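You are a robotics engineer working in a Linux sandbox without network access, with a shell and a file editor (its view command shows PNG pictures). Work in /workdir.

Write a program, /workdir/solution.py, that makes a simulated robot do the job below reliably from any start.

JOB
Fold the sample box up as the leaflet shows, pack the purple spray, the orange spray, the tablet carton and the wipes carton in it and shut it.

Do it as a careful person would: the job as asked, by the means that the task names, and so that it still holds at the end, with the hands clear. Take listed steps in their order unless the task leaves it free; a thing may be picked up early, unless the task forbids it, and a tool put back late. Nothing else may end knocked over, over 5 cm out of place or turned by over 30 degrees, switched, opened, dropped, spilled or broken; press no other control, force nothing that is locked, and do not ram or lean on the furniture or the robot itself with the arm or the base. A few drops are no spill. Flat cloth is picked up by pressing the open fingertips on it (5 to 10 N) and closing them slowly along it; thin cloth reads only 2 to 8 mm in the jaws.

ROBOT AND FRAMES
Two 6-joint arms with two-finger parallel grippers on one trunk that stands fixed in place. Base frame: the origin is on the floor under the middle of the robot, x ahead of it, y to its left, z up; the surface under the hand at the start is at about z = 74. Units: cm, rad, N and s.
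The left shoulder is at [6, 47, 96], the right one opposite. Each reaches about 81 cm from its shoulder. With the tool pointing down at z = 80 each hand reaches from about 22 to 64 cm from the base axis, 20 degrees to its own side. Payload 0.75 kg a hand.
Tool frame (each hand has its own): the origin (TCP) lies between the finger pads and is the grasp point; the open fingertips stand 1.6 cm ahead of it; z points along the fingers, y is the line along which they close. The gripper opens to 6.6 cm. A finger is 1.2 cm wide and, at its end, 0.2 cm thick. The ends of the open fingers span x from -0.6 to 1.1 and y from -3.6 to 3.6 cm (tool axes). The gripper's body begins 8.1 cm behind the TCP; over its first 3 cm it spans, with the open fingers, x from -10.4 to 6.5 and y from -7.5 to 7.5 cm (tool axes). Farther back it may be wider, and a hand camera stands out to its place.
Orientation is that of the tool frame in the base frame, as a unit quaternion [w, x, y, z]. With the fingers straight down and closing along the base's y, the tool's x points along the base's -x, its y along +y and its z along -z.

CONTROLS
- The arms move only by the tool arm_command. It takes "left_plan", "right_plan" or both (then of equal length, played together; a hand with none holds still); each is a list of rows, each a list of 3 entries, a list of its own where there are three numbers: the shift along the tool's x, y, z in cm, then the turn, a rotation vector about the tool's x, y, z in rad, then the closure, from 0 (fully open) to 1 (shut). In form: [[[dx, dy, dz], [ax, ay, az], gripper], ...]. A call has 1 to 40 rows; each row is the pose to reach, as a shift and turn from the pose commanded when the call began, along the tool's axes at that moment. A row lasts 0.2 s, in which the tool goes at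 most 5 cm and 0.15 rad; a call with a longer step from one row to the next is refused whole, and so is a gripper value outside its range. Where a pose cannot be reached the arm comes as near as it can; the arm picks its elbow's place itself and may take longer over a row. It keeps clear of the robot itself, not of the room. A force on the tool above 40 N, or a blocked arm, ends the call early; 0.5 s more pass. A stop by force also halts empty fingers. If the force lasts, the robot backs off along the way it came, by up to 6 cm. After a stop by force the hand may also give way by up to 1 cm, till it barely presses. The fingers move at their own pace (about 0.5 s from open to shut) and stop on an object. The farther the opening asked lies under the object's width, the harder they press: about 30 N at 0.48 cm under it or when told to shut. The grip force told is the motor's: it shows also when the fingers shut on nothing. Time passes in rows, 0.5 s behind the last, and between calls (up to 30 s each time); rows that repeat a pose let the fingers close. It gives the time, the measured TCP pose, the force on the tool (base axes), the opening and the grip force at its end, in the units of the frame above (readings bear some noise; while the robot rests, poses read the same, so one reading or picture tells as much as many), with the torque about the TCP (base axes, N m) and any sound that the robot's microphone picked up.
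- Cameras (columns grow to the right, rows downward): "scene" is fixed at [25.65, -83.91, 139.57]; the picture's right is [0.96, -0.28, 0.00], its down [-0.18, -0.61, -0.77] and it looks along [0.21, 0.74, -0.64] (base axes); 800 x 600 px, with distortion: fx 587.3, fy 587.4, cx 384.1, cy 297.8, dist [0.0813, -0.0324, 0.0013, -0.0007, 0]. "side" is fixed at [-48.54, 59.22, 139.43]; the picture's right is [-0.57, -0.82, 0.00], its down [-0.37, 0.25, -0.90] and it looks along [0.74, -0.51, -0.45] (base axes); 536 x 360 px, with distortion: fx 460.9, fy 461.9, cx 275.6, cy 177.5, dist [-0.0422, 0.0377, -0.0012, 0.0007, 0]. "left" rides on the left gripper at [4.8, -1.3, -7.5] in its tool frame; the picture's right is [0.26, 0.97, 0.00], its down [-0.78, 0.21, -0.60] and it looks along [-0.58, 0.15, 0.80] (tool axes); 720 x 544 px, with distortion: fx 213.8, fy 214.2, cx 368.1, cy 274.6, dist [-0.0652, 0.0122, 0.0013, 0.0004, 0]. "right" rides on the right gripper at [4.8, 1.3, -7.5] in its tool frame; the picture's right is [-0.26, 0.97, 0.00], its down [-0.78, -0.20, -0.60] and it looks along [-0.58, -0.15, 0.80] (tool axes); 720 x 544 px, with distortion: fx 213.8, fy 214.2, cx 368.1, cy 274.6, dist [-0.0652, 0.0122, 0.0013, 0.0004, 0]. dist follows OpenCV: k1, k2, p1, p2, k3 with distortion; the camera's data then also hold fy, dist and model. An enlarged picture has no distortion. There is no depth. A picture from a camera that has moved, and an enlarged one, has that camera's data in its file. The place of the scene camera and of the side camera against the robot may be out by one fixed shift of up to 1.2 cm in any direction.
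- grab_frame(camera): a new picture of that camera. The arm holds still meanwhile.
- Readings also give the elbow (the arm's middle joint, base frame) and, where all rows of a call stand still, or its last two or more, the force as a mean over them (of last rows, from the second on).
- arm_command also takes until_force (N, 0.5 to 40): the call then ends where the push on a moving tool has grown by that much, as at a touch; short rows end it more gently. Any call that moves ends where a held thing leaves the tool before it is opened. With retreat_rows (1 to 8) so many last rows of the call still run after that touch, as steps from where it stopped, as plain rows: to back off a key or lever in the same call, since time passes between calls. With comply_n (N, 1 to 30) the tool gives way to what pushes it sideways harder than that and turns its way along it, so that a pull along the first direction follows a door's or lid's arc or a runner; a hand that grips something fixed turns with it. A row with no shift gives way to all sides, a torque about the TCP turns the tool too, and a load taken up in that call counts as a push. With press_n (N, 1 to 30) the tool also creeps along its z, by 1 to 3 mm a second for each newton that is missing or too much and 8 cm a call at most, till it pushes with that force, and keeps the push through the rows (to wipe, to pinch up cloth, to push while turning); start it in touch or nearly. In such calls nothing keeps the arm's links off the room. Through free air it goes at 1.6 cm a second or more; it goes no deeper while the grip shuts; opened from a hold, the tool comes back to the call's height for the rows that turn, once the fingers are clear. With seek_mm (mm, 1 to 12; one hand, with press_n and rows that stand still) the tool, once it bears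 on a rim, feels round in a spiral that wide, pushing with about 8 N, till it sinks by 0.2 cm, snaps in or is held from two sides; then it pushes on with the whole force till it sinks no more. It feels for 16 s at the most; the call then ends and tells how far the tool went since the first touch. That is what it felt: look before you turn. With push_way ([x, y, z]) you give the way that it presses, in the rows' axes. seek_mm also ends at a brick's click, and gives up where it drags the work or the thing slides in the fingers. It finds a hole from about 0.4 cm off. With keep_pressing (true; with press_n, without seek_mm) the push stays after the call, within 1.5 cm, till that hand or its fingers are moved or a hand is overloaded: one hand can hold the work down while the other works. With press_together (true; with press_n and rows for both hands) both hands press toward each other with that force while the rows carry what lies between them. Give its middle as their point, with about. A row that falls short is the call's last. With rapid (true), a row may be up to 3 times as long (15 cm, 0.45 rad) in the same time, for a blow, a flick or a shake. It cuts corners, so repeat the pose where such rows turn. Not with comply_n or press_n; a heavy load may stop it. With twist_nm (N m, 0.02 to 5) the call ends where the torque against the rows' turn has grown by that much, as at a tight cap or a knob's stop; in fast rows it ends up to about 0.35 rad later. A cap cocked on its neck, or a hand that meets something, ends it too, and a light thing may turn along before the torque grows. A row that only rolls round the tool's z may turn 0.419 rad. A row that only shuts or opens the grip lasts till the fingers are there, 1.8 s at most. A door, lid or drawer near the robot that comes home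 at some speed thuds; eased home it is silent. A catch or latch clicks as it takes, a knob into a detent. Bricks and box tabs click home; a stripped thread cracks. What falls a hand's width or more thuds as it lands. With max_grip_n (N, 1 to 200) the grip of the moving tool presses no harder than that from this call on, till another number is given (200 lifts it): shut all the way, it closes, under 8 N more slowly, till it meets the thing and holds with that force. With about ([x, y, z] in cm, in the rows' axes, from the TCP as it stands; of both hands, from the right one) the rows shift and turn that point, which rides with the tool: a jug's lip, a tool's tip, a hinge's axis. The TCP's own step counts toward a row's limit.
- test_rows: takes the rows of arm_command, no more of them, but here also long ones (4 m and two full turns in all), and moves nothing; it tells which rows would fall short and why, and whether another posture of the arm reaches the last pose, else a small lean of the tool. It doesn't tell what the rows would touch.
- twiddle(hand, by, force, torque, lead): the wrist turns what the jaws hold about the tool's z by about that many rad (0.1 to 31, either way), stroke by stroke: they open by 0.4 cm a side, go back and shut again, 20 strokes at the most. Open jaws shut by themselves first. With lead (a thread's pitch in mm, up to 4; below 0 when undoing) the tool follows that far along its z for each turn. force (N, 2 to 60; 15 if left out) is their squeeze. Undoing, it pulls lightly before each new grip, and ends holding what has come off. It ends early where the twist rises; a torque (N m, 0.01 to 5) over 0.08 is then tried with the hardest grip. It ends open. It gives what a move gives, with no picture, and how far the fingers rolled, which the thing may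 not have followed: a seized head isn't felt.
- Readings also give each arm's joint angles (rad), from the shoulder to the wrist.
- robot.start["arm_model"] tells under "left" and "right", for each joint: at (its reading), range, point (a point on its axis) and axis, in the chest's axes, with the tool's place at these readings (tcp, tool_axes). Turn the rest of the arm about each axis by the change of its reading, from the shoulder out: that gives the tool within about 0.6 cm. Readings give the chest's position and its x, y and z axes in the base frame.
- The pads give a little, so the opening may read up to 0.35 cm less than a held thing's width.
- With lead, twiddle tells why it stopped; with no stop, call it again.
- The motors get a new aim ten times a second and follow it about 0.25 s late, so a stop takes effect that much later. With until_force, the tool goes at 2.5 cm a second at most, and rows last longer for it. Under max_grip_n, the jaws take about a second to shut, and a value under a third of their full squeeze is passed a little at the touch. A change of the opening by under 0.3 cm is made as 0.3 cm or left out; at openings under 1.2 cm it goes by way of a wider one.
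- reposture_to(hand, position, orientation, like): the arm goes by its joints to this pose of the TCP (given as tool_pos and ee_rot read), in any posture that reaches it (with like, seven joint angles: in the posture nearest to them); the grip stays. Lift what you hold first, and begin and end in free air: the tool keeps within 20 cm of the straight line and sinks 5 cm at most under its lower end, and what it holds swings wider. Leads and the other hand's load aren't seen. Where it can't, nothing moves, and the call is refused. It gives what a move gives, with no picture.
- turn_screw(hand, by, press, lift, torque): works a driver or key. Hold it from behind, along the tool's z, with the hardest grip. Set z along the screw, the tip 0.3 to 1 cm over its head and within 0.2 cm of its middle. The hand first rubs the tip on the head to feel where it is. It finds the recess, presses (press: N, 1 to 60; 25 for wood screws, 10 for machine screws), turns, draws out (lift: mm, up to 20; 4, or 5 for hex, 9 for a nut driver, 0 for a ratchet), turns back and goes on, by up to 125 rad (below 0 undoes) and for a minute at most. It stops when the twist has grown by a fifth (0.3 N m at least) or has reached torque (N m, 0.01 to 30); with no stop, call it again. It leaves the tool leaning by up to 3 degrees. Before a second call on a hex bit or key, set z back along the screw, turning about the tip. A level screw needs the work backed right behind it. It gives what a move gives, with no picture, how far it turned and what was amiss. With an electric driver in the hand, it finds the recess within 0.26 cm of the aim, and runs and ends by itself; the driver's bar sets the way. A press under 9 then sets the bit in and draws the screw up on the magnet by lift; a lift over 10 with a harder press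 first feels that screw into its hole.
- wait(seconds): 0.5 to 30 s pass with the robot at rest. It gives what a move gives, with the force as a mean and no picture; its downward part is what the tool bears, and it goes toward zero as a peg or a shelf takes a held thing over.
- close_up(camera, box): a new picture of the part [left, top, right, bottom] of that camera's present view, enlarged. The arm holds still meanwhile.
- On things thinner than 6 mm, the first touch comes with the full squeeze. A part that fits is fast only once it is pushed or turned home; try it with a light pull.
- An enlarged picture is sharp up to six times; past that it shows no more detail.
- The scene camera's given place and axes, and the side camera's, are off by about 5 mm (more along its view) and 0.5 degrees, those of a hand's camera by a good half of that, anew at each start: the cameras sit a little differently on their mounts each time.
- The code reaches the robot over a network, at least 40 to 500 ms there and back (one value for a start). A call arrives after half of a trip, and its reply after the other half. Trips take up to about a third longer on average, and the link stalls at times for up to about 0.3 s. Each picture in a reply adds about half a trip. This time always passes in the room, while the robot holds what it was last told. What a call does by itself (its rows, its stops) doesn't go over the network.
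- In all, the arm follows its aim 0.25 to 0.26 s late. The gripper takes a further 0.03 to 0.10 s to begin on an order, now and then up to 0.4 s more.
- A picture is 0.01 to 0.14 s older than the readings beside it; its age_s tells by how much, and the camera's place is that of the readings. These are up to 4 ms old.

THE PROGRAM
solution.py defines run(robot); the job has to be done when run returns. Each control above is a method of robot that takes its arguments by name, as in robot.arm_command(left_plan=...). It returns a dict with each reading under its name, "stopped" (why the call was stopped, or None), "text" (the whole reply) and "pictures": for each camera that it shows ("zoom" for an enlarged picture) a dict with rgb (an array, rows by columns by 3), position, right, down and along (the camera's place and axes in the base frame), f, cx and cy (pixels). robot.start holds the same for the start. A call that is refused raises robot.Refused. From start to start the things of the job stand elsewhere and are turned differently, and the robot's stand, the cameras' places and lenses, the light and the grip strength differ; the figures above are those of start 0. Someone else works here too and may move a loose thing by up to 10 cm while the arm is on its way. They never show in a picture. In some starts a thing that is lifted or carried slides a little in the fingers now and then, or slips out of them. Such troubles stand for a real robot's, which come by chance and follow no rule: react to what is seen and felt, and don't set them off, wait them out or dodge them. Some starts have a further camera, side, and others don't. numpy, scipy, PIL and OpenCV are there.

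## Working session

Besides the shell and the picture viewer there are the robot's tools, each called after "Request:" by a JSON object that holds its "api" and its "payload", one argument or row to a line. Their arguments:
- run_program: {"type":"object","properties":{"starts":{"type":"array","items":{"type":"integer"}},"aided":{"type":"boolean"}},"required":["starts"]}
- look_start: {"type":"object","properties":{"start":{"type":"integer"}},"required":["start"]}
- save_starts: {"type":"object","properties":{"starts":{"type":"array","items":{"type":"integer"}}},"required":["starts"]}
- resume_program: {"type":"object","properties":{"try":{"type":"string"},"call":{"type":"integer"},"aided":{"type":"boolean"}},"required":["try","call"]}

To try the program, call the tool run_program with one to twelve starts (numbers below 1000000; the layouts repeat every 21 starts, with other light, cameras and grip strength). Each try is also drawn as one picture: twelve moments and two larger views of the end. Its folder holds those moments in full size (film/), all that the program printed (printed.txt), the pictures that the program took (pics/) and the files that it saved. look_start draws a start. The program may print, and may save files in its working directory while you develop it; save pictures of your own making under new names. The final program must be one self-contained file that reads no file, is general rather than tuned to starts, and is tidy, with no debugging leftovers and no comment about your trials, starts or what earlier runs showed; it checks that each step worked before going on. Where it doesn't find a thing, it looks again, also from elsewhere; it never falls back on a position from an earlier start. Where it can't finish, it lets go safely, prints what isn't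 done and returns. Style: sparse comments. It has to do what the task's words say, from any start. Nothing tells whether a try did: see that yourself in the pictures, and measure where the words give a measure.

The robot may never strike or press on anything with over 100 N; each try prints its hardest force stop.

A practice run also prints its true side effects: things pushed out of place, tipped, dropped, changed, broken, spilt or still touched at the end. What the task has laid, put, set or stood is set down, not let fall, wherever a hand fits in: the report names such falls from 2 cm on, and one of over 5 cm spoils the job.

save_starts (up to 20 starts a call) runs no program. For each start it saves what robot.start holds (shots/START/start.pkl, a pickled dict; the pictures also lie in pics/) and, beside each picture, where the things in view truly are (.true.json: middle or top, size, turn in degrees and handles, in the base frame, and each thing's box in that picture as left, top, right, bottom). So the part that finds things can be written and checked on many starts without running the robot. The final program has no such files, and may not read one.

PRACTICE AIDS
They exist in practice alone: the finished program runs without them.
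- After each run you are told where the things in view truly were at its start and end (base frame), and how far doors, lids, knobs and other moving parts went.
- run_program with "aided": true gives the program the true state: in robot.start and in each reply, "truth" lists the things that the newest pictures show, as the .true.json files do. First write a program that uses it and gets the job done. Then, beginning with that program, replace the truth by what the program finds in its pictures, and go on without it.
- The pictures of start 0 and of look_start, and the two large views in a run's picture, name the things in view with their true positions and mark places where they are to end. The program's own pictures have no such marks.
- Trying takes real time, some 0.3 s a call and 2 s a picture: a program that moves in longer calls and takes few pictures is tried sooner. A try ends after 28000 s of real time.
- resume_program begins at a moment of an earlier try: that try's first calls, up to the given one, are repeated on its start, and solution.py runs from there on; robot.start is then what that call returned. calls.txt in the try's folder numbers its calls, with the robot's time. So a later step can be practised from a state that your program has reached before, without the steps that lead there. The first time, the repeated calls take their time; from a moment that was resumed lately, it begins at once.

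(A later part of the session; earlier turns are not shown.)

```bash
cd /workdir && cat src/f_plan.py src/g_moves.py
```

```text
# ---------------------------------------------------------------- choosing and reaching a way to work

Option = namedtuple('Option', 'cost poses folds touches pin args team held', defaults=([], None, None, None, None))
Choice = namedtuple('Choice', 'hand option hold place')
PLATFORM_X, PLATFORM_TOP = 18.5, 88.5
WORK_X, WORK_Y = 58.0, -44.0
LEANS = (0, 12, -12, 24, -24, 34, -34, 42, -42)
DOWN = frame(-UP, EY)
NOTHING = np.zeros((0, 3))


def other(hand):
    return HANDS[hand == 'left']


def attitudes(leans):
    """(lean, orientation) of a hand that points down, leaning and spun every way."""
    return [(lean, about([cosd(heading), sind(heading), 0], lean) @ about(UP, spin) @ DOWN) for lean in leans
            for heading in range(0, 360 if lean else 1, 45) for spin in range(0, 360, 45)]


def hand_corners(pose):
    return np.vstack([finger_corners(pose.w), HOUSING_POINTS]) @ pose.R.T + pose.p


def shifted(pose, by):
    return pose._replace(p=pose.p + by, push=(0, 0, 0))


def lifted(pose, height, load=NOTHING):
    """The pose raised till no part of the hand is lower than height, nor its load much lower."""
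    lowest = min(hand_corners(pose)[:, 2].min(), (load @ pose.R[2]).min(initial=99) + pose.p[2] + 0.9)
    return shifted(pose, UP * max(0.0, height - lowest))


def hand_gap(pose, points):
    return min(housing_gap(pose, points), finger_gap(pose, points))


def standing(point, R, w=0.0):
    """The pose whose fingertips just stand on point."""
    pose = Pose(point - R @ [TIP_X, 0, TIP_Z], R, w)
    return shifted(pose, UP * (point[2] - (finger_corners(w) @ R[2]).min() - pose.p[2]))


class Planner:
    """Picks the hands, their leans and, if need be, a better place for the box; takes the hands there."""

    def __init__(self, body):
        self.body = body
        self.box = self.home = self.table_edge = None
        self.goods, self.packed, self.things, self.platform = {}, {}, NOTHING, PLATFORM_X
        self.caution, self.failed, self.barred, self.nudge = 0.0, [], [], dict.fromkeys(HANDS, 0.0)

    def clear_height(self):
        return 7.8 if self.body.load else max(self.box.top, 4.0) + 2.5

    def hover(self, pose):
        return lifted(pose, self.clear_height())

    def clears_box(self, option):
        others = [n for n in PANELS if n not in option.touches]
        steps = list(zip(option.poses, option.folds))
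        for pose, folds in (steps[0], steps[-1]):
            steps += [(blend(pose, self.hover(pose), f), folds) for f in (0.25, 0.5, 0.75)]
        for pose, folds in steps:
            box = self.box.folded(folds)
            raised = box.points(others)
            if ((HOUSING_POINTS @ pose.R[2]).min() + pose.p[2] < 1.3 or housing_gap(pose, box.points()) < 0.8
                    or finger_gap(pose, raised[raised[:, 2] > 0.5]) < 0.3):
                return False
        return True

    def in_room(self, points, far=WORK_X):
        """Whether the points stay over the near part of the table or over ground that the blank has covered."""
        X, Y, height = self.home.local(points).T
        x, y = points[:, 0] - 0.4 * height, points[:, 1] + 1.3 * height
        return (((x < far) & (y > WORK_Y)) | ((X - 0.4 * height < 15.5) & (Y + 1.3 * height > -33.5) & (y > WORK_Y - 4))).all()

    def clears_room(self, poses):
        return all(self.in_room(hand_corners(pose)) and hand_gap(pose, self.things) > 0.5 for pose in poses)

    def peak(self, hand, poses):
        """The greatest force that will be read on the way through the poses."""
        arm = self.body.arm[hand]
        q = arm.solve(np.array([a.p for a in poses]), np.array([a.R for a in poses]))
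        return arm.reading(q[1:], np.clip(np.diff(q, axis=0) / 0.002, -1, 1), np.array([a.push for a in poses[1:]])).max()

    def strain(self, hand, poses, origins, turns):
        """For each place of the box, how near the arm comes to its stops and to a stop by force (inf: beyond)."""
        arm = self.body.arm[hand]
        p, push = [np.array([getattr(a, part) for a in poses], float) @ turns.transpose(0, 2, 1) for part in ('p', 'push')]
        q = arm.solve(p + origins[:, None], turns[:, None] @ np.array([a.R for a in poses]))
        slack, steps = arm.slack(q).min(1), np.diff(q, axis=1)
        cost, fit = np.full(len(q), np.inf), (slack > 0.06) & (np.abs(steps) < 2.0).all((1, 2))
        if fit.any():
            q, push, ways = q[fit], push[fit], np.clip(steps[fit] / 0.015, -1, 1)
            lesser = np.minimum(np.abs(push[:, :-1]), np.abs(push[:, 1:])) * np.sign(push[:, 1:])
            peak = np.hstack([arm.reading(q[:, :-1], ways, lesser), arm.reading(q[:, 1:], ways, push[:, 1:]),
                              arm.reading(q[:, [0, -1]], np.array([0, 1, -1, 0, 0.5, 0]), 0)]).max(1)
            cost[fit] = ((np.maximum(0.25 - slack[fit], 0) * 6) ** 2 + (np.maximum(peak + self.caution - 28, 0) / 4) ** 3
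                         + np.where(peak < 40, 0, np.inf))
        return cost

    def places(self):
        """Places for the box on ground that it has covered or toward the robot; it can be turned by a raised wall."""
        box, found = self.box, []
        outline = box.points()
        outline = np.vstack([outline[ConvexHull(outline[:, :2]).vertices], outline[::12]])
        yaws = [yaw for yaw in range(-36, 37, 12) if self.raised_walls() and 5 < abs(yaw - box.yaw) < 42]
        for x, y, yaw in itertools.product(np.arange(-14, 13, 2), np.arange(-12, 13, 3), [box.yaw] + yaws):
            there = Box(box.x + x, box.y + y, yaw, box.angles)
            points = there.world(outline)
            if any(np.linalg.norm(there.origin - a.origin) + abs(yaw - a.yaw) / 4 < 3.5 for a in self.barred):
                continue
            if ((x or y or yaw != box.yaw) and there.x > self.table_edge + 5 and points[:, 0].min() > 12
                    and points[:, 1].max() < max(self.home.y + 20, 12) and self.in_room(points)
                    and (not len(self.things) or cKDTree(self.things[:, :2]).query(points[:, :2])[0].min() > 1.5)):
                found.append(there)
        return found

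    def raised_walls(self):
        return [mark for mark in '+-' if self.box.angles['side' + mark] > 66]

    def ranked(self, hand, options, places, toll):
        """(cost for each place of the box, option, its poses from hover to hover) of those in reach, the cheapest first."""
        origins, turns = np.array([box.origin for box in places]), np.array([box.R for box in places])
        found = []
        for option in options:
            poses = [self.hover(option.poses[0]), *option.poses, self.hover(option.poses[-1])]
            cost = option.cost + toll + self.strain(hand, poses, origins, turns)
            cost += 3 * sum(hand == who and np.trace(R.T @ poses[0].R) > 2.97 for who, R in self.failed)
            if option.pin is not None:
                cost[turns[:, 0] @ option.pin + origins[:, 0] < self.table_edge + 1] = np.inf
            if np.isfinite(cost.min()):
                corners = np.vstack([hand_corners(pose) for pose in poses])
                low = corners[corners[:, 2] < PLATFORM_TOP - TABLE]
                cost[(low @ turns[:, 0].T).min(0, initial=99) + origins[:, 0] < self.platform] = np.inf
            if np.isfinite(cost.min()):
                found.append((cost, option, poses))
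        return sorted(found, key=lambda entry: entry[0].min())

    def choose(self, options, hands=HANDS, holds=None, may_shift=True):
        """The best way to do one of the options, with the other hand at one of the holds if any are given."""
        verdicts = {}
        cost, choice = self.search(options, hands, holds, [self.box], verdicts)
        if cost > 2.5 and may_shift:
            choice = self.search(options, hands, holds, self.places(), verdicts, cost)[1] or choice
        if not choice:
            raise Trouble('no hand can get there')
        return choice

    def search(self, options, hands, holds, places, verdicts, best=np.inf):
        toll = np.array([0 if box is self.box else 2 + 0.1 * np.linalg.norm(box.origin - self.box.origin)
                         + 0.02 * abs(box.yaw - self.box.yaw) for box in places])
        pairs = []
        for hand in hands if places else ():
            work = self.ranked(hand, options, places, toll)
            rest = self.ranked(other(hand), holds, places, 0) if holds is not None and work else [(0 * toll, None, [])]
            costs = np.array([b[0] for b in rest]).reshape(-1, len(places))
            pairs += [(least, hand, a, b) for a in work for b, least in zip(rest, (a[0] + costs).min(1)) if least < best]

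        def usable(option):
            if id(option) not in verdicts:
                verdicts[id(option)] = option is None or self.clears_box(option)
            return verdicts[id(option)]

        choice, patience = None, 4000
        for least, hand, (cost, option, poses), (more, hold, held) in sorted(pairs, key=lambda pair: pair[0]):
            if least >= best or not patience:
                break
            if hold and hold.team != option.team or not (usable(option) and usable(hold)):
                continue
            patience -= 1
            if hold and any(hands_gap(a, b) < 2.0 for b in held[:2] for a in poses[:option.held][::-1]):
                continue
            cost = cost + more
            for k in np.argsort(cost)[:30]:
                if cost[k] < best and self.clears_room(places[k].poses(poses + held)):
                    best, choice = cost[k], Choice(hand, option, hold, places[k])
        return best, choice

    def go(self, hand, poses, step=2.0, **options):
        """Move through poses that are given in the box's frame."""
        self.body.move({hand: [a._replace(p=a.p + UP * self.nudge[hand]) for a in self.box.poses(poses)]}, step, **options)

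    def route(self, hand, goal):
        """A way to a pose in free air, by the joints and over the box."""
        arm = self.body.arm[hand]
        height = TABLE + (self.clear_height() if self.box else 15.0) - 0.3
        load = self.body.load.get(hand, NOTHING)
        start = lifted(self.body.pose(hand), height, load)
        a, b = arm.solve(start.p, start.R), arm.solve(goal.p, goal.R)
        if min(arm.slack(a), arm.slack(b)) < 0:
            raise Trouble(f'the {hand} arm cannot get over the box')
        steps = np.linspace(0, 1, int(np.abs(b - a).max() / 0.24) + 2)[1:-1]
        return [start] + [lifted(Pose(*arm.place(a + (b - a) * f), start.w + (goal.w - start.w) * f), height, load)
                          for f in steps] + [goal]

    def travel(self, hand, goal):
        self.body.rezero(hand)
        self.body.arm[hand].trail, self.nudge[hand] = [], 0.0
        self.body.move({hand: self.route(hand, goal)}, step=3.8, swing=0.125)
        self.body.arm[hand].trail = []

    def park(self, hand):
        """Take the hand aside, with its camera on the work."""
        side = self.body.arm[hand].side
        goal = Pose(np.array([26.0, 36.0 * side, 97.0]), about(EY, -16) @ about(EX, -42 * side) @ DOWN)
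        if np.linalg.norm(self.body.pose(hand).p - goal.p) > 3:
            self.travel(hand, goal)

    def make_way(self, hand, goal):
        there = self.body.pose(other(hand))
        if min(hands_gap(a, there) for a in self.route(hand, goal)) < 2.0:
            self.park(other(hand))

    def come_over(self, hand, pose):
        """Bring the hand over a pose that is given in the box's frame; the other one makes way if need be."""
        goal = self.box.poses([self.hover(pose)])[0]
        self.make_way(hand, goal)
        self.travel(hand, goal)


# ---------------------------------------------------------------- the moves that fold card

PIN_FORCE, HOLD_FORCE, MOST_TILT = 22.0, 18.0, 46.0
YIELD, SET = 15.0, 0.62
FRONT_CHAIN = ['front', 'rim', 'inner']
LOCKED = {'front': 90.0, 'rim': 79.0, 'inner': 100.0}


def rest_of(bent):
    """Where a crease comes to rest after it has been bent that far."""
    return SET * max(bent - YIELD, 0)


class Section:
    """A cut across a chain of parallel creases: s runs outward from the first one, h up from the table."""

    def __init__(self, chain, along, lean, side):
        self.chain, self.along, self.lean, self.side = chain, along, lean, side
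        panel = PANELS[chain[0]]
        self.out = panel.out
        self.axis = np.cross(self.out, UP)
        self.foot = panel.hinge * [1, 1, 0] + self.axis * along
        last = PANEL_POINTS[chain[-1]] - self.foot
        self.lengths = np.diff([(PANELS[name].hinge - self.foot) @ self.out for name in chain]
                               + [(last[np.abs(last @ self.axis) < 0.8] @ self.out).max()])

    def faces(self, angles):
        """Points (panel, face, place along it, s and h) on the outer and the inner face of each panel."""
        a = np.cumsum([angles[name] for name in self.chain])
        ways, normals = np.column_stack([cosd(a), sind(a)]), np.column_stack([-sind(a), cosd(a)])
        spans = ways * self.lengths[:, None]
        middles = (np.cumsum(spans, 0) - spans + [0, CARD / 2])[:, None] + np.linspace(0, 1, 49)[:, None] * spans[:, None]
        return np.stack([middles + normals[:, None] * face for face in (-CARD / 2, CARD / 2)], 1)

    def place(self, tip, tilt, w, force=0.0, finger=-1):
        """The pose with the inner (-1) or the outer (1) fingertip at tip."""
        R = about(self.axis, tilt) @ about(self.out, self.lean) @ frame(-UP, self.out * self.side)
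        return tip_pose(self.foot + self.out * tip[0] + UP * tip[1], R, w, finger * self.side, -UP * force)

    @staticmethod
    def reach(points, tip, tilt):
        """How far points are from the inner fingertip along the jaws and up the finger."""
        s, h = (np.reshape(points, (-1, 2)) - tip).T
        return s * cosd(tilt) + h * sind(tilt), h * cosd(tilt) - s * sind(tilt)

    def width(self, points, tip, tilt):
        """The opening at which the outer finger touches."""
        across, up = self.reach(points, tip, tilt)
        return (across - TIP_THICK - FACE_LEAN * np.maximum(up, 0))[up > -0.05].max(initial=0)


class Stroke(Section):
    """One finger pins the panel beside a crease; the other takes the flap's edge and the hand rolls over the pin."""
    LEVEL = -3.6

    def __init__(self, box, chain, goal, along, lean=0, side=1):
        super().__init__(chain, along, lean, side)
        self.name, self.start = chain[0], box.angles[chain[0]]
        faces = self.faces(box.angles)
        self.flat, self.extra = self.start < 7, 0.0
        self.pin = np.array([max(faces[..., 0].max() + (0.5 if self.flat else 0.8) - OPEN - TIP_THICK, 0.45 - self.lengths[0]), CARD])
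        self.course = self.plan_course(max(goal, self.start + 2.0))
        self.bent = self.course[-1][0]

    def plan_course(self, goal):
        """(fold, tilt, opening) such that the edge never has to slide up the finger."""
        depth = self.reach(self.faces({self.name: self.start})[0, 0, -1], self.pin, self.LEVEL)[1][0]
        course, tilt = [], self.LEVEL
        for angle in np.linspace(self.start, goal, int((goal - self.start) / 4) + 2):
            faces = self.faces({self.name: angle})[0]
            span = faces[0, -1] - self.pin
            left = depth * np.interp(angle - self.start, (0, 50), (1, 0.85))
            sticking = np.degrees(np.arctan2(span[1], span[0]) - np.arcsin(min(left / np.hypot(*span), 1)))
            if sticking > (31 if self.flat else 40 + 9 * (angle > 105)):
                break
            tilt = min(max(tilt, sticking, angle - 85), MOST_TILT)
            across, up = self.reach(faces, self.pin, tilt)
            if course and (across + FACE_LEAN * up)[up > 0].min(initial=9) < 0.5:
                break
            course.append((angle, tilt, self.width(faces, self.pin, tilt)))
        return course

    def pose(self, tilt, w, force=0.0, inward=0.0):
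        return self.place(self.pin, tilt, w)._replace(push=-UP * force - self.out * inward)

    def pressed(self, angle, tilt, w, tighter=0.0):
        """The push is least while the hand rolls far over, where the arm's friction adds most to it."""
        force = np.interp(angle, (70, 110), (PIN_FORCE - 1, 17)) + self.extra
        pose = self.pose(tilt, w, force, np.interp(angle, (20, 90), (3, 1.5)))
        return pose._replace(w=w - tighter)

    def way_out(self, w):
        tilt = self.course[-1][1]
        if self.bent < 100:
            return [self.pose(tilt, min(w + more, OPEN), 12) for more in (0.3, 0.6, 0.9)]
        return [self.pose(tilt, max(w, 4.0), 10), self.pose(min(tilt, 26), OPEN, 6)]

    def option(self, cost, lean, side):
        self.lean, self.side = lean, side
        keys = [(self.start, self.LEVEL, OPEN), self.course[len(self.course) // 2], self.course[-1]]
        return Option(cost, [self.pressed(*key) for key in keys] + self.way_out(self.course[-1][2])[-1:],
                      [{self.name: a} for a in [key[0] for key in keys] + [max(rest_of(self.bent), self.start)]],
                      self.chain, self.foot + self.out * self.pin[0], (self.along, lean, side))


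class Prise(Section):
    """The outer finger, leaning back like a ramp, slips under the front flap and lifts it."""
    TILT, DEPTH, RAMP = -40, 1.6, 54

    def __init__(self, along, lean, side):
        super().__init__(FRONT_CHAIN, along, lean, side)
        self.states = [{'front': a, 'rim': min(a / 2, 12), 'inner': min(a / 2, 12)} for a in np.linspace(7, 58, 13)]
        tips = [np.array([11.2, 0.15]), np.array([9.3, 0.15])]
        for state in self.states:
            steep = max(sum(state.values()), self.RAMP)
            tips.append(self.faces(state)[-1, 0, -1] - self.DEPTH * np.array([cosd(steep), sind(steep)]) + [0.16, -0.13])
        self.poses = [self.place(tip, self.TILT, 5.0, finger=1) for tip in tips]
        self.states = [{}, {}] + self.states

    def option(self, cost, team):
        keys = [0, 1, 8, -1]
        return Option(cost, [self.poses[k] for k in keys], [self.states[k] for k in keys], FRONT_CHAIN, None, self, team=team)


class Roll(Section):
    """The inner finger takes the inner wall over; the outer one follows behind the front wall, at the gap."""
    # front fold, top fold, tilt, depth, gap, push
    KEYS = [(55, 25, -26, 1.6, -9, 6), (86, 34, -22, 1.5, -9, 6), (85, 64, -16, 1.3, 0.6, 12), (84, 95, -10, 1.2, 0.6, 13),
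            (86, 122, -4, 1.2, 0.3, 14), (89, 150, 5, 1.2, 0, 8), (91, 180, 5, 1.2, 0, 0)]

    def __init__(self, box, along, lean, side):
        super().__init__(FRONT_CHAIN, along, lean, side)
        front, top = box.angles['front'], box.angles['rim'] + box.angles['inner']
        keys = [(front, top, -26, 1.5, -9, 0)] + [key for key in self.KEYS if key[0] + key[1] > front + top + 15]
        self.poses, self.states = [], []
        for f in np.linspace(0, len(keys) - 1, 5 * len(keys) - 4):
            front, top, tilt, depth, gap, push = [np.interp(f, range(len(keys)), column) for column in zip(*keys)]
            state = {'front': front, 'rim': min(0.75 * top, 90), 'inner': max(0.25 * top, top - 90)}
            faces, steep = self.faces(state), max(front + top, 112 + tilt)
            tip = faces[-1, 0, -1] - depth * np.array([cosd(steep), sind(steep)]) - [TIP_THICK * (steep > 180), 0]
            pose = self.place(tip, tilt, np.clip(self.width(faces, tip, tilt) + gap, 0.3, OPEN))
            self.poses.append(pose._replace(push=push * (UP * cosd(steep) - self.out * sind(steep))))
            self.states.append(state)
        self.poses.insert(0, shifted(self.poses[0], self.out * 1.2))
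        self.states.insert(0, self.states[0])

    def option(self, cost):
        keys = [0, *range(6, len(self.poses), 5)]
        return Option(cost, [self.poses[k] for k in keys], [self.states[k] for k in keys],
                      FRONT_CHAIN + ['fore ear+', 'fore ear-'], None, self)


def lid_state(total):
    back = np.interp(total, (50, 100), (50, 90)) if total > 50 else total
    return {'back': back, 'lid': total - back}


class Lift:
    """The hand takes a wing, which pivots between the fingertips, and draws the back wall up by it."""

    def __init__(self, box, mark, side, top, tilt):
        self.args, wing, sign = (mark, side, top, tilt), 'wing' + mark, int(mark + '1')
        self.states, self.poses = [], []
        for f in np.linspace(0, 1, 19):
            state = {'back': box.angles['back'] * (1 - f) + top * f, 'lid': box.angles['lid'] * (1 - f) + 3 * f}
            point = box.folded(state).at(wing, [11.3 * sign, -19.8, CARD / 2])
            R = about(-EX, tilt * f - 10 * (1 - f)) @ frame(-UP, EX * side)
            outward = UP * sind(state['back']) - EY * cosd(state['back'])
            self.states.append(state)
            self.poses.append(Pose(point - R @ [TIP_X, 0, TIP_Z], R, 0.0, 2 * outward))

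    def option(self, cost):
        keys = [0, 9, 18, 10]
        return Option(cost, [self.poses[k]._replace(w=2.5 * (k in (0, 10))) for k in keys], [self.states[k] for k in keys],
                      ['wing' + self.args[0]], None, self.args, team=self.args[2])


class Push(Section):
    """Shut fingers take the lid over from behind, then back the box while its flap is tucked in."""
    AJAR = 150

    def __init__(self, box, lean, side, tilt):
        super().__init__(['back', 'lid'], 0, lean, side)
        self.tilt, self.lid = tilt, box.angles['lid']
        self.start = min(box.angles['back'] + self.lid - 9, self.AJAR - 20)
        self.first = shifted(self.pose(self.start), self.out * 3.0)

    def state(self, total):
        lid = max(lid_state(total)['lid'], self.lid)
        return {'back': total - lid, 'lid': lid}

    def pose(self, total, force=0.0):
        tilt = np.interp(total, (50, 110), (self.tilt, -32))
        steep, depth = max(total, 112 + tilt), np.interp(total, (40, 95, 118), (3.8, 3.0, 6.0))
        tip = self.faces(self.state(total))[1, 0, -1] - depth * np.array([cosd(steep), sind(steep)])
        return self.place(tip + [0.2 * sind(steep), 0], tilt, 0.0)._replace(
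            push=force * (UP * cosd(total) - self.out * sind(total)))

    def sweep(self, start, end):
        return [self.pose(total, 2) for total in np.linspace(start, end, int((end - start) / 4) + 2)]

    def behind(self, s, h=4.2, force=0.0):
        return self.place((s, h), -32, 0.0)._replace(push=-self.out * force)

    def option(self, cost):
        keys = np.linspace(self.start, self.AJAR, 4).tolist()
        return Option(cost, [self.first] + [self.pose(a) for a in keys] + [self.behind(0.2)],
                      [{}] + [self.state(a) for a in keys + [self.AJAR]], ['back', 'lid', 'flap'], None, self)


class Tuck(Section):
    """The hand holds the box by its rim, then straddles the lid's edge and steers the flap in behind the front wall."""
    TILT, SPAN, ON_FLAP = -29, 3.5, -30.6

    def __init__(self, box, lean, side, tilt):
        super().__init__(['front'], 0, lean, side)
        self.box, self.tilt, rest = box, tilt, box.angles['flap']
        self.rim = self.place((-0.35, 5.15), tilt, 0.0, HOLD_FORCE, finger=1)
        self.ready = self.place((4.0, 13.0), -40, self.SPAN, finger=1)
        self.catch = [self.pose(Push.AJAR, rest, gap=2.0), self.pose(Push.AJAR, rest), self.pose(Push.AJAR + 2, rest + 4, 2)]
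        self.keys = [(Push.AJAR + 2, rest + 4, 2), (155, max(85, rest + 4), 4), (158, 104, 6), (168, 104, 6)]

    def pose(self, total, flap, force=0.0, gap=0.0):
        there = self.box.folded({**lid_state(total), 'flap': flap})
        _, y, h = there.at('flap', [0, self.ON_FLAP, -gap - TIP_THICK])
        return self.place((y - self.foot[1], h), self.TILT, self.SPAN, finger=1)._replace(push=there.frames['flap'][0][:, 2] * force)

    def on_lid(self, total, force=0.0, gap=0.0):
        _, y, h = self.box.folded(lid_state(total)).at('lid', [0, -25.3, -gap - 0.1])
        return self.place((y - self.foot[1], h), np.interp(total, (168, 171, 180), (self.TILT, -15, 4)), self.SPAN, force)

    def option(self, cost):
        return Option(cost, [self.rim, self.ready, self.catch[0], self.pose(*self.keys[-1]), self.on_lid(180, 10)],
                      [{}] + [lid_state(Push.AJAR)] * 2 + [{**lid_state(total), 'flap': 108} for total in (168, 180)],
                      ['lid', 'flap', 'rim', 'front', 'inner'], None, self)


def ear_pose(box, ear, angle, R, gap=0.0):
    """The pose in which the shut fingers touch an ear from outside when it stands at that angle."""
    panel, there = PANELS[ear], box.folded({ear: angle})
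    point = there.at(ear, [np.sign(panel.hinge[0]) * 12.55, panel.hinge[1] + panel.out[1] * 4.2, 0])
    outward = -there.frames[ear][0][:, 2]
    pose = standing(point, R)
    tip = finger_corners(0)[finger_corners(0)[:, 2] > 0] @ R.T + pose.p
    upper = finger_corners(0)[finger_corners(0)[:, 2] == FINGER[4, 2]] @ R.T + pose.p
    part = 1.5 / np.maximum(upper[:, 2] - tip[:, 2], 1.5)
    shape = np.vstack([tip, tip + (upper - tip) * part[:, None]])
    return shifted(pose, outward * (gap - ((shape - point) @ outward).min()))


def floor_holds(spots, folds=({},)):
    """Ways to press on the box's floor with shut fingers."""
    return [Option((lean / 40) ** 2 + 0.2 * rank, [standing(np.array([*spot, CARD]), R)._replace(push=-UP * HOLD_FORCE)]
                   * len(folds), folds, pin=np.array([*spot, 0.0]))
            for rank, spot in enumerate(spots) for lean, R in attitudes((0, 18, 32, 44))]


def wall_grips(marks, tilt):
    """Ways to take a side wall between the fingers."""
    found = []
    for mark, along, lean, side in itertools.product(marks, (0, -3, 3), LEANS, (1, -1)):
        cut = Section(['side' + mark], along, lean, side)
        R = about(cut.axis, tilt) @ about(cut.out, lean) @ frame(-UP, cut.out * side)
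        pose = standing(cut.foot - cut.out * 2 * sind(tilt) + UP * 2.0, R)._replace(w=5.0)
        found.append(Option((lean / 30) ** 2, [pose, shifted(pose, UP * 3)], [{}], cut.chain, team=mark))
    return found
```

```bash
cd /workdir && cat src/h_eyes.py src/i_work.py
```

```text
# ---------------------------------------------------------------- looking

Sighting = namedtuple('Sighting', 'hand q R t weight')
ERRORS = np.repeat([0.05, 0.05, 0.6, 0.009, 0.3, 0.006], 3)
FLAT = np.full(len(CREASES), 0.01)
LINK = block((-4.5, 4.5), (-4.5, 4.5), (-4.5, 4.5))


def matched(views, box, names=PANELS):
    """The length (pixels) of those panels' edges that is in view, and the share of it that the pictures bear out."""
    panel, length, sharp = np.hstack([view.contour(box) for view in views])
    length = length * np.isin(panel, [list(PANELS).index(name) for name in names])
    return length.sum(), length @ (sharp > 0.35) / (length.sum() + 1)


def recognise(views, guess, changed):
    """The box as the pictures show it, and how unsure (cm or degrees) its x, y, yaw and folds remain."""
    loose = [3 + CREASES.index(name) for name in changed]
    spread = np.array([1.5, 1.5, 4] + [15 if name in changed else 2.5 if abs(guess.angles[name]) > 3 else 0.7 for name in CREASES])
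    steps = np.diag([2.0, 2.0, 6.0] + [12.0] * len(CREASES))[[0, 1, 2] + loose]
    step = climb(lambda step: sum(view.cover(guess.stepped(step)) for view in views) - 120 * np.abs(step / spread).sum(),
                 0 * spread, steps, 3)[0]
    found = []
    for box in [guess] + [guess.stepped(step)] * bool(step.any()):
        tried = [copy.copy(view) for view in views]
        box = adjust(tried, box, spread)[0]
        for name in changed:
            box = max((box.folded({name: angle}) for angle in [box.angles[name], *range(-45 * ('ear' in name), 125, 3)]),
                      key=lambda box: sum(view.agreement(box) for view in tried) - 0.5 * abs(box.angles[name] - guess.angles[name]))
        box, known = adjust(tried, box, spread, ((2.5, 1.8), (1.3, 1.0)))
        found.append((sum(view.agreement(box) for view in tried), box, known, tried))
    _, box, known, views = max(found, key=lambda entry: entry[0])
    doubt = np.sqrt(np.diag(np.linalg.inv(known + np.diag(priors(views, spread)))))[:len(spread)]
    if matched(views, box)[1] < 0.7:
        doubt[:3] = spread[:3]
    for name, index in zip(changed, loose):
        length, share = matched(views, box, [name])
        if length < 40 or share < 0.55:
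            doubt[index] = spread[index]
    return box, doubt


def register(view, blank):
    """Move a camera to where its picture of the flat blank puts it; returns what the picture tells, if it is a good one."""
    scale = np.repeat([1, 0.6 / np.linalg.norm(view.t - blank.origin)], 3)

    def score(change):
        moved = copy.copy(view)
        moved.move(*np.split(change * scale, 2))
        return moved.cover(blank) - 60 * change @ change

    view.move(*np.split(climb(score, np.zeros(6), np.eye(6), 2)[0] * scale, 2))
    view.slack = (1.0, scale[3])
    for _ in range(3):
        known = adjust([view], blank, np.r_[1e-3, 1e-3, 1e-3, FLAT])[1][-6:, -6:]
    length, share = matched([view], blank)
    note(f'   register {length:.0f} {share:.2f}') #DEBUG
    return known if length > 400 and share > 0.85 else None


class Eyes:
    """Calibrates the arms and cameras on the flat blank, then keeps track of the box and the goods."""

    def __init__(self, planner):
        self.plan, self.body, self.robot = planner, planner.body, planner.body.robot
        start = self.robot.start
        self.lens = start['pictures']
        self.white = {camera: white_of(picture) for camera, picture in self.lens.items()}
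        self.fixed = {camera: (camera_axes(picture), np.array(picture['position'], float))
                      for camera, picture in self.lens.items() if camera not in HANDS}
        self.errors, self.mount, self.sightings, self.rest = {hand: 0 * ERRORS for hand in HANDS}, {}, [], {}
        for hand in HANDS:
            R, picture = Rotation.from_quat(np.roll(start[hand + '_ee_rot'], -1)).as_matrix(), self.lens[hand]
            self.mount[hand] = R.T @ camera_axes(picture), np.subtract(picture['position'], start[hand + '_tool_pos']) @ R

    def camera(self, hand, q):
        """Where a hand's camera truly is at these joint readings."""
        (R, t), errors = self.mount[hand], self.errors[hand]
        place, axes = self.body.arm[hand].place(q)
        return axes @ turn(errors[15:]) @ R, place + axes @ (t + errors[12:15])

    def robot_parts(self, camera):
        parts = []
        for hand, arm in self.body.arm.items():
            pose, joints = self.body.pose(hand), arm.chain(arm.q)[3]
            parts += [part @ pose.R.T + pose.p for part in np.split(finger_corners(pose.w), 2) + HOUSING * (hand != camera)]
            parts += [np.vstack([joints[k] + LINK, joints[k + 1] + LINK]) for k in (1, 2) if hand != camera]
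        return parts

    def view(self, camera, picture=None):
        picture = picture or self.robot.grab_frame(camera=camera)['pictures'][camera]
        if camera not in HANDS:
            return View(picture, self.white[camera], *self.fixed[camera], self.robot_parts(camera))
        arm, tool = self.body.arm[camera], camera_axes(picture) @ self.mount[camera][0].T
        q = Arm(camera).solve(picture['position'] - tool @ self.mount[camera][1], tool)
        if np.abs(q - arm.q).max() < 0.1:
            arm.q = q
        return View(picture, self.white[camera], *self.camera(camera, arm.q), self.robot_parts(camera))

    def close_view(self, camera):
        """An enlarged view of the box."""
        lens, (R, t) = self.lens[camera], self.fixed.get(camera) or self.camera(camera, self.body.arm[camera].q)
        v = (self.plan.box.world(self.plan.box.points()) - t) @ R
        pixels = v[:, :2] / np.maximum(v[:, 2:], 1) * lens['f'] + [lens['cx'], lens['cy']]
        margin = 5 * lens['f'] / np.linalg.norm(v, axis=1).mean()
        low, high = np.clip([pixels.min(0) - margin, pixels.max(0) + margin], 0, lens['rgb'].shape[1::-1]).astype(int)
        if (high - low).min() < 40 or (high - low).max() > 450:
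            return self.view(camera)
        return self.view(camera, self.robot.close_up(camera=camera, box=low.tolist() + high.tolist())['pictures']['zoom'])

    @staticmethod
    def find_blank(views):
        def score(place):
            return sum(view.cover(Box(*place)) * (np.linalg.norm(view.t - [40, 0, TABLE]) / view.f[0]) ** 2 for view in views)

        seeds = sorted(itertools.product((34, 44, 54), (-24, -12, 0, 12), range(-180, 180, 30)), key=score)[-4:]
        place = max((climb(score, seed, np.diag([4, 4, 12])) for seed in seeds), key=lambda found: found[1])[0]
        for view in views:
            view.slack = (0.8, 0.01)
        box = adjust(views, Box(*place), np.r_[2, 2, 5, FLAT])[0]
        length, share = matched(views, box)
        return box if length > 350 and share > 0.7 else None

    def sight(self, hand):
        """Note where a picture of the flat blank puts the hand's camera, and now and then calibrate anew."""
        box, view = self.plan.box, self.view(hand)
        known = register(view, box)
        if known is not None:
            unsure = np.linalg.inv(known + np.diag(np.repeat([0.01, 10], 3))) + np.diag(np.repeat([0.02, 0.0006], 3) ** 2)
            self.sightings.append(Sighting(hand, self.body.arm[hand].q, box.R.T @ view.R, box.local(view.t),
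                                           np.linalg.cholesky(np.linalg.inv(unsure)).T))
            if self.sighted(hand) in (1, 3, 6):
                self.settle()
        return view

    def sighted(self, hand):
        return sum(sighting.hand == hand for sighting in self.sightings)

    def settle(self):
        """Fit the errors of both arms and cameras, and the blank's place, to all sightings."""
        def misfits(values):
            box, found = self.plan.home.stepped(values[:3] * self.anchor), [values]
            for hand, errors in zip(HANDS, values[3:].reshape(2, -1) * ERRORS):
                self.errors[hand] = errors
                self.body.arm[hand].calibrate(errors)
            for hand, q, R, t, weight in self.sightings:
                axes, place = self.camera(hand, q)
                found.append(weight @ np.r_[place - box.world(t), cv2.Rodrigues(axes @ (box.R @ R).T)[0][:, 0]])
            self.plan.box = box
            return np.concatenate(found)

        start = np.concatenate([np.zeros(3)] + [self.errors[hand] / ERRORS for hand in HANDS])
        self.misfit = misfits(least_squares(misfits, start, loss='soft_l1', f_scale=2.0, max_nfev=8).x)

    anchor = 1.5

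    def lookouts(self, hand, count):
        """Poses over the blank that are as unlike each other as the arm's joints allow."""
        box, arm = self.plan.box, self.body.arm[hand]
        poses = [lifted(Pose(box.world((x, y, 0)) - R[:, 2] * 14, R), TABLE + 11)
                 for x, y in itertools.product((-9, 9), (12, -3, -20)) for _, R in attitudes((0, 20, 38))]
        joints = arm.solve(np.array([pose.p for pose in poses]), np.array([pose.R for pose in poses]))
        fit = [k for k in np.flatnonzero((arm.slack(joints) > 0.2) & (np.abs(joints[:, 5]) < 2.4))
               if hand_corners(poses[k])[:, 0].min() > 15 and poses[k].p[0] > PLATFORM_X + 5 and self.plan.clears_room([poses[k]])]
        marks, chosen = joints * [3, 3, 3, 1.3, 2, 0.8], []
        while len(chosen) < min(count, len(fit)):
            chosen.append(max(fit, key=lambda k: np.linalg.norm(marks[k] - marks[chosen], axis=1).min(initial=99)))
        while chosen:
            nearest = min(chosen, key=lambda k: np.abs(joints[k] - arm.q).max())
            chosen.remove(nearest)
            yield poses[nearest]

    def visit(self, hand, pose):
        try:
            self.plan.travel(hand, pose)
        except Trouble as why:
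            print(why)
            return False
        return True

    def survey(self):
        """Find the blank, calibrate the arms and the cameras on it and find the table's edge."""
        plan, views = self.plan, []
        plan.box = self.find_blank([self.view(camera, self.lens[camera]) for camera in self.fixed])
        if not plan.box:
            for hand in HANDS:
                plan.park(hand)
            plan.box = self.find_blank([self.view(camera) for camera in self.lens])
        if not plan.box:
            raise Trouble('the flat box is not to be seen')
        plan.home = plan.box
        self.debug('home') #DEBUG
        for hand in HANDS:
            self.sight(hand)
            plan.park(hand)
            self.sight(hand)
        for hand in HANDS:
            views += [self.sight(hand) for pose in self.lookouts(hand, 11) if self.visit(hand, pose)]
            if self.sighted(hand) < 6:
                raise Trouble(f'the {hand} arm could not be calibrated')
            plan.park(hand)
        self.settle()
        plan.home = plan.box
        for camera in list(self.fixed):
            view = self.close_view(camera)
            if register(view, plan.box) is None:
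                del self.fixed[camera]
            else:
                self.fixed[camera] = view.R, view.t
        xs = np.arange(16, 40, 0.5)
        ground = np.stack(np.meshgrid(xs, np.arange(-42, 26), [TABLE]), -1)[:, :, 0]
        bare = sum(view.sample(view.lit * (view.rgb.mean(2) > 0.62) * (view.rgb[..., 0] - view.rgb[..., 2] < BROWN), view.pixels(ground))
                   for view in views)
        plan.table_edge = xs[np.argmax((bare > 1.5).mean(0) > 0.2)]

    def look(self, hand, changed=()):
        """Find the box anew, with more cameras and from elsewhere if need be; changed names creases that have been worked."""
        needed = np.array([0.15, 0.15, 0.8] + [2.0 if name in changed else 99 for name in CREASES])
        views = []
        for view in self.views(hand):
            views.append(view)
            if changed and len(views) < 2:
                continue
            box, doubt = recognise(views, self.plan.box, changed)
            if (doubt < needed * (1 + 2 * (len(views) > len(self.fixed) + 1))).all():
                break
        else:
            if (doubt > 3 * needed)[:3].any():
                raise Trouble('the box cannot be made out')
        self.plan.box = box

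    def views(self, hand):
        view = self.view(hand)
        view.slack = (0.06, 0.002)
        yield view
        for camera in [*self.fixed, other(hand)]:
            yield self.close_view(camera)
        yield from self.views_from_above(hand, [self.plan.box.world((0, y, 0)) for y in (2, -10)])

    def views_from_above(self, hand, targets):
        """A view of each target, each time with the hand turned another way."""
        plan, arm, taken = self.plan, self.body.arm[hand], []
        for target in targets:
            poses = [lifted(Pose(target - R[:, 2] * 20, R), TABLE + max(plan.box.top, 12) + 4) for _, R in attitudes((0, 25, 40))]
            joints = arm.solve(np.array([pose.p for pose in poses]), np.array([pose.R for pose in poses]))
            fit = [k for k in np.flatnonzero(arm.slack(joints) > 0.15) if plan.clears_room([poses[k]])
                   and all(angle_between(poses[k], pose) > 1.0 for pose in taken)]
            if fit:
                taken.append(poses[min(fit, key=lambda k: np.abs(joints[k] - arm.q).max() + 2 * poses[k].R[2, 2])])
                plan.make_way(hand, taken[-1])
                if self.visit(hand, taken[-1]):
                    yield self.view(hand)

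    def note_goods(self, views):
        """Bring the goods that are not yet packed up to date, as far as these views show them."""
        plan = self.plan
        for kind in KINDS:
            item = None if kind in plan.packed else spot(views, kind)
            if item:
                plan.goods[kind] = item
                self.rest.setdefault(kind, item.ground() if item.round else NOTHING)
        plan.things = np.vstack([NOTHING, *self.rest.values(), *(item.ground() for item in plan.goods.values())])

    def watch_goods(self):
        self.note_goods([self.view(camera) for camera in [*list(self.fixed)[:1], HANDS[0]]])

    def locate(self, kind, hand):
        """Where that thing is now; it is looked for with every camera, and then from above."""
        views = itertools.chain((self.view(camera) for camera in (hand, *self.fixed, other(hand))),
                                self.views_from_above(HANDS[0], [self.plan.box.origin] + [
                                    np.array([x, y, TABLE]) for x, y in ((36, 20), (54, 22), (66, 20), (52, 2), (34, 4))]))
        item = next(filter(None, (spot([view], kind) for view in views)), None)
        if not item:
            raise Trouble(f'the {kind.name} is not to be seen')
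        return item


# ---------------------------------------------------------------- working on the box

class Worker:
    """What folding and packing have in common: getting ready, pressing, moving the box and getting over a failed move."""

    def __init__(self, eyes):
        self.eyes, self.plan, self.body = eyes, eyes.plan, eyes.body
        self.chosen, self.worked = (HANDS[1], DOWN), []

    def see(self, hand, expected=()):
        """Look what has become of the creases that have been worked."""
        self.plan.box = self.plan.box.folded(dict(expected))
        self.eyes.look(hand, self.worked)
        self.worked = []

    def prepare(self, make_options, hands=HANDS, make_holds=lambda: None, drags=3):
        """Choose how to work, move the box if that helps, come over the place and look once more."""
        self.eyes.watch_goods()
        self.plan.barred = []
        for drags_left in range(drags, -3, -1):
            choice = self.plan.choose(make_options(), hands, make_holds(), drags_left > 0)
            if choice.place is not self.plan.box:
                self.drag(choice.place)
                continue
            before, self.chosen = self.plan.box, (choice.hand, choice.option.poses[0].R)
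            if choice.hold:
                self.plan.come_over(other(choice.hand), choice.hold.poses[0])
            else:
                self.plan.park(other(choice.hand))
            self.plan.come_over(choice.hand, choice.option.poses[0])
            self.see(choice.hand)
            if np.linalg.norm(self.plan.box.origin - before.origin) < 1.0:
                self.plan.come_over(choice.hand, choice.option.poses[0])
                if choice.hold:
                    self.plan.come_over(other(choice.hand), choice.hold.poses[0])
                return choice
        raise Trouble('the box does not stay where it is put')

    def attempt(self, action, *args):
        """Do a step; if it goes wrong, get both hands clear and look again."""
        try:
            return action(*args)
        except Trouble as why:
            print(why)
            self.plan.platform += 1.5 * ("robot's body" in str(why))
            self.plan.caution = min(self.plan.caution + 0.7 * ('passed its limit' in str(why)), 4.0)
            self.plan.failed.append(self.chosen)
            for hand in (self.chosen[0], other(self.chosen[0])):
                self.get_clear(hand)
            self.see(self.chosen[0])

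    def until(self, done, action, tries):
        self.plan.failed = []
        for _ in range(tries):
            if done():
                return True
            self.attempt(action)
        return done()

    def get_clear(self, hand):
        """Go back along the way that the hand has come, then up."""
        arm = self.body.arm[hand]
        trail = arm.trail
        for _ in range(4):
            self.body.rezero(hand)
            here = self.body.pose(hand)
            apart = [np.linalg.norm(a.p - here.p) + 10 * angle_between(a, here) for a in trail]
            trail = trail[:np.argmin(apart)] if trail else []
            back = [here] + [a._replace(w=max(a.w, here.w), push=np.multiply(a.push, 0.5)) for a in trail[::-2]]
            try:
                return self.body.move({hand: back + [lifted(back[-1], TABLE + self.plan.clear_height())]})
            except Trouble as why:
                print(why)
            finally:
                arm.trail = []

    def come_down(self, hand, pose, stop=0.8):
        self.body.arm[hand].trail = []
        self.plan.go(hand, [self.plan.hover(pose), shifted(pose, UP * (stop + 1.5)), shifted(pose, UP * stop)], 3.0)

    def feel(self, hand, way):
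        """Go that way and feel for what is under its end; the hand's next poses are shifted to suit."""
        self.plan.go(hand, [shifted(pose, 0) for pose in way] + [way[-1]._replace(push=-UP * 7)], step=0.5)
        miss = self.body.pose(hand).p[2] - self.body.arm[hand].want.p[2]
        note(f'   miss {hand} {miss:.2f}') #DEBUG
        if miss > 0.75:
            raise Stopped(f'the {hand} hand has come down on something')
        self.plan.nudge[hand] = np.clip(miss, -0.45, 0.45)

    def press(self, hand, pose, force, wide=None):
        """Press on the card under a pose; the hand may come down more widely open."""
        self.come_down(hand, wide or pose, 0.5 if wide else 0.8)
        self.feel(hand, [shifted(pose, UP * 0.3)] * 2 * bool(wide) + [pose])
        self.plan.go(hand, [pose._replace(push=-UP * force)], step=0.5)

    def hold_down(self, choice, force=HOLD_FORCE):
        self.press(other(choice.hand), choice.hold.poses[0], force)

    def let_up(self, hand):
        pose = self.body.arm[hand].want
        self.body.arm[hand].trail = []
        self.body.move({hand: [shifted(pose, UP * 0.6), lifted(pose, TABLE + self.plan.clear_height())]}, 3.0)
        self.body.arm[hand].trail = []

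    def drag(self, place):
        """Move the box by a raised wall or, as long as there is none, by pressing on its floor."""
        box, walls = self.plan.box, self.plan.raised_walls()
        grips = wall_grips(walls, 0) if walls else [
            Option((lean / 30) ** 2, [standing(UP * CARD, about(UP, spin) @ about(EY, lean) @ DOWN, 5.0)._replace(push=-UP * 9)], [{}])
            for spin, lean in itertools.product(range(0, 360, 45), LEANS)]
        options = [grip._replace(poses=[grip.poses[0], box.local_pose(place.poses(grip.poses)[0])]) for grip in grips]
        choice = self.plan.search(options, HANDS, None, [box], {})[1]
        if not choice:
            return self.plan.barred.append(place)
        hand, option, *_ = choice
        start, self.chosen = option.poses[0], (hand, option.poses[0].R)
        self.plan.park(other(hand))
        self.plan.come_over(hand, start)
        self.see(hand)
        self.plan.come_over(hand, start)
        end = self.plan.box.local_pose(place.poses([start])[0])
        if walls:
            self.worked = ['side' + option.team] * (self.plan.box.angles['front'] < 80)
            self.come_down(hand, start)
            self.plan.go(hand, [start] + [start._replace(w=0.0)] * 2 + [end._replace(w=0.0)] * 2 + [end] * 2, 1.5, max_grip_n=200)
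        else:
            self.press(hand, start, 9)
            self.plan.go(hand, [end], step=1.0)
        self.plan.box = Box(place.x, place.y, place.yaw, self.plan.box.angles)
        self.let_up(hand)
        self.see(hand)
        note(f' drag {hand} to ({place.x:.1f},{place.y:.1f},{place.yaw:.0f})', ['side+', 'side-']) #DEBUG
```

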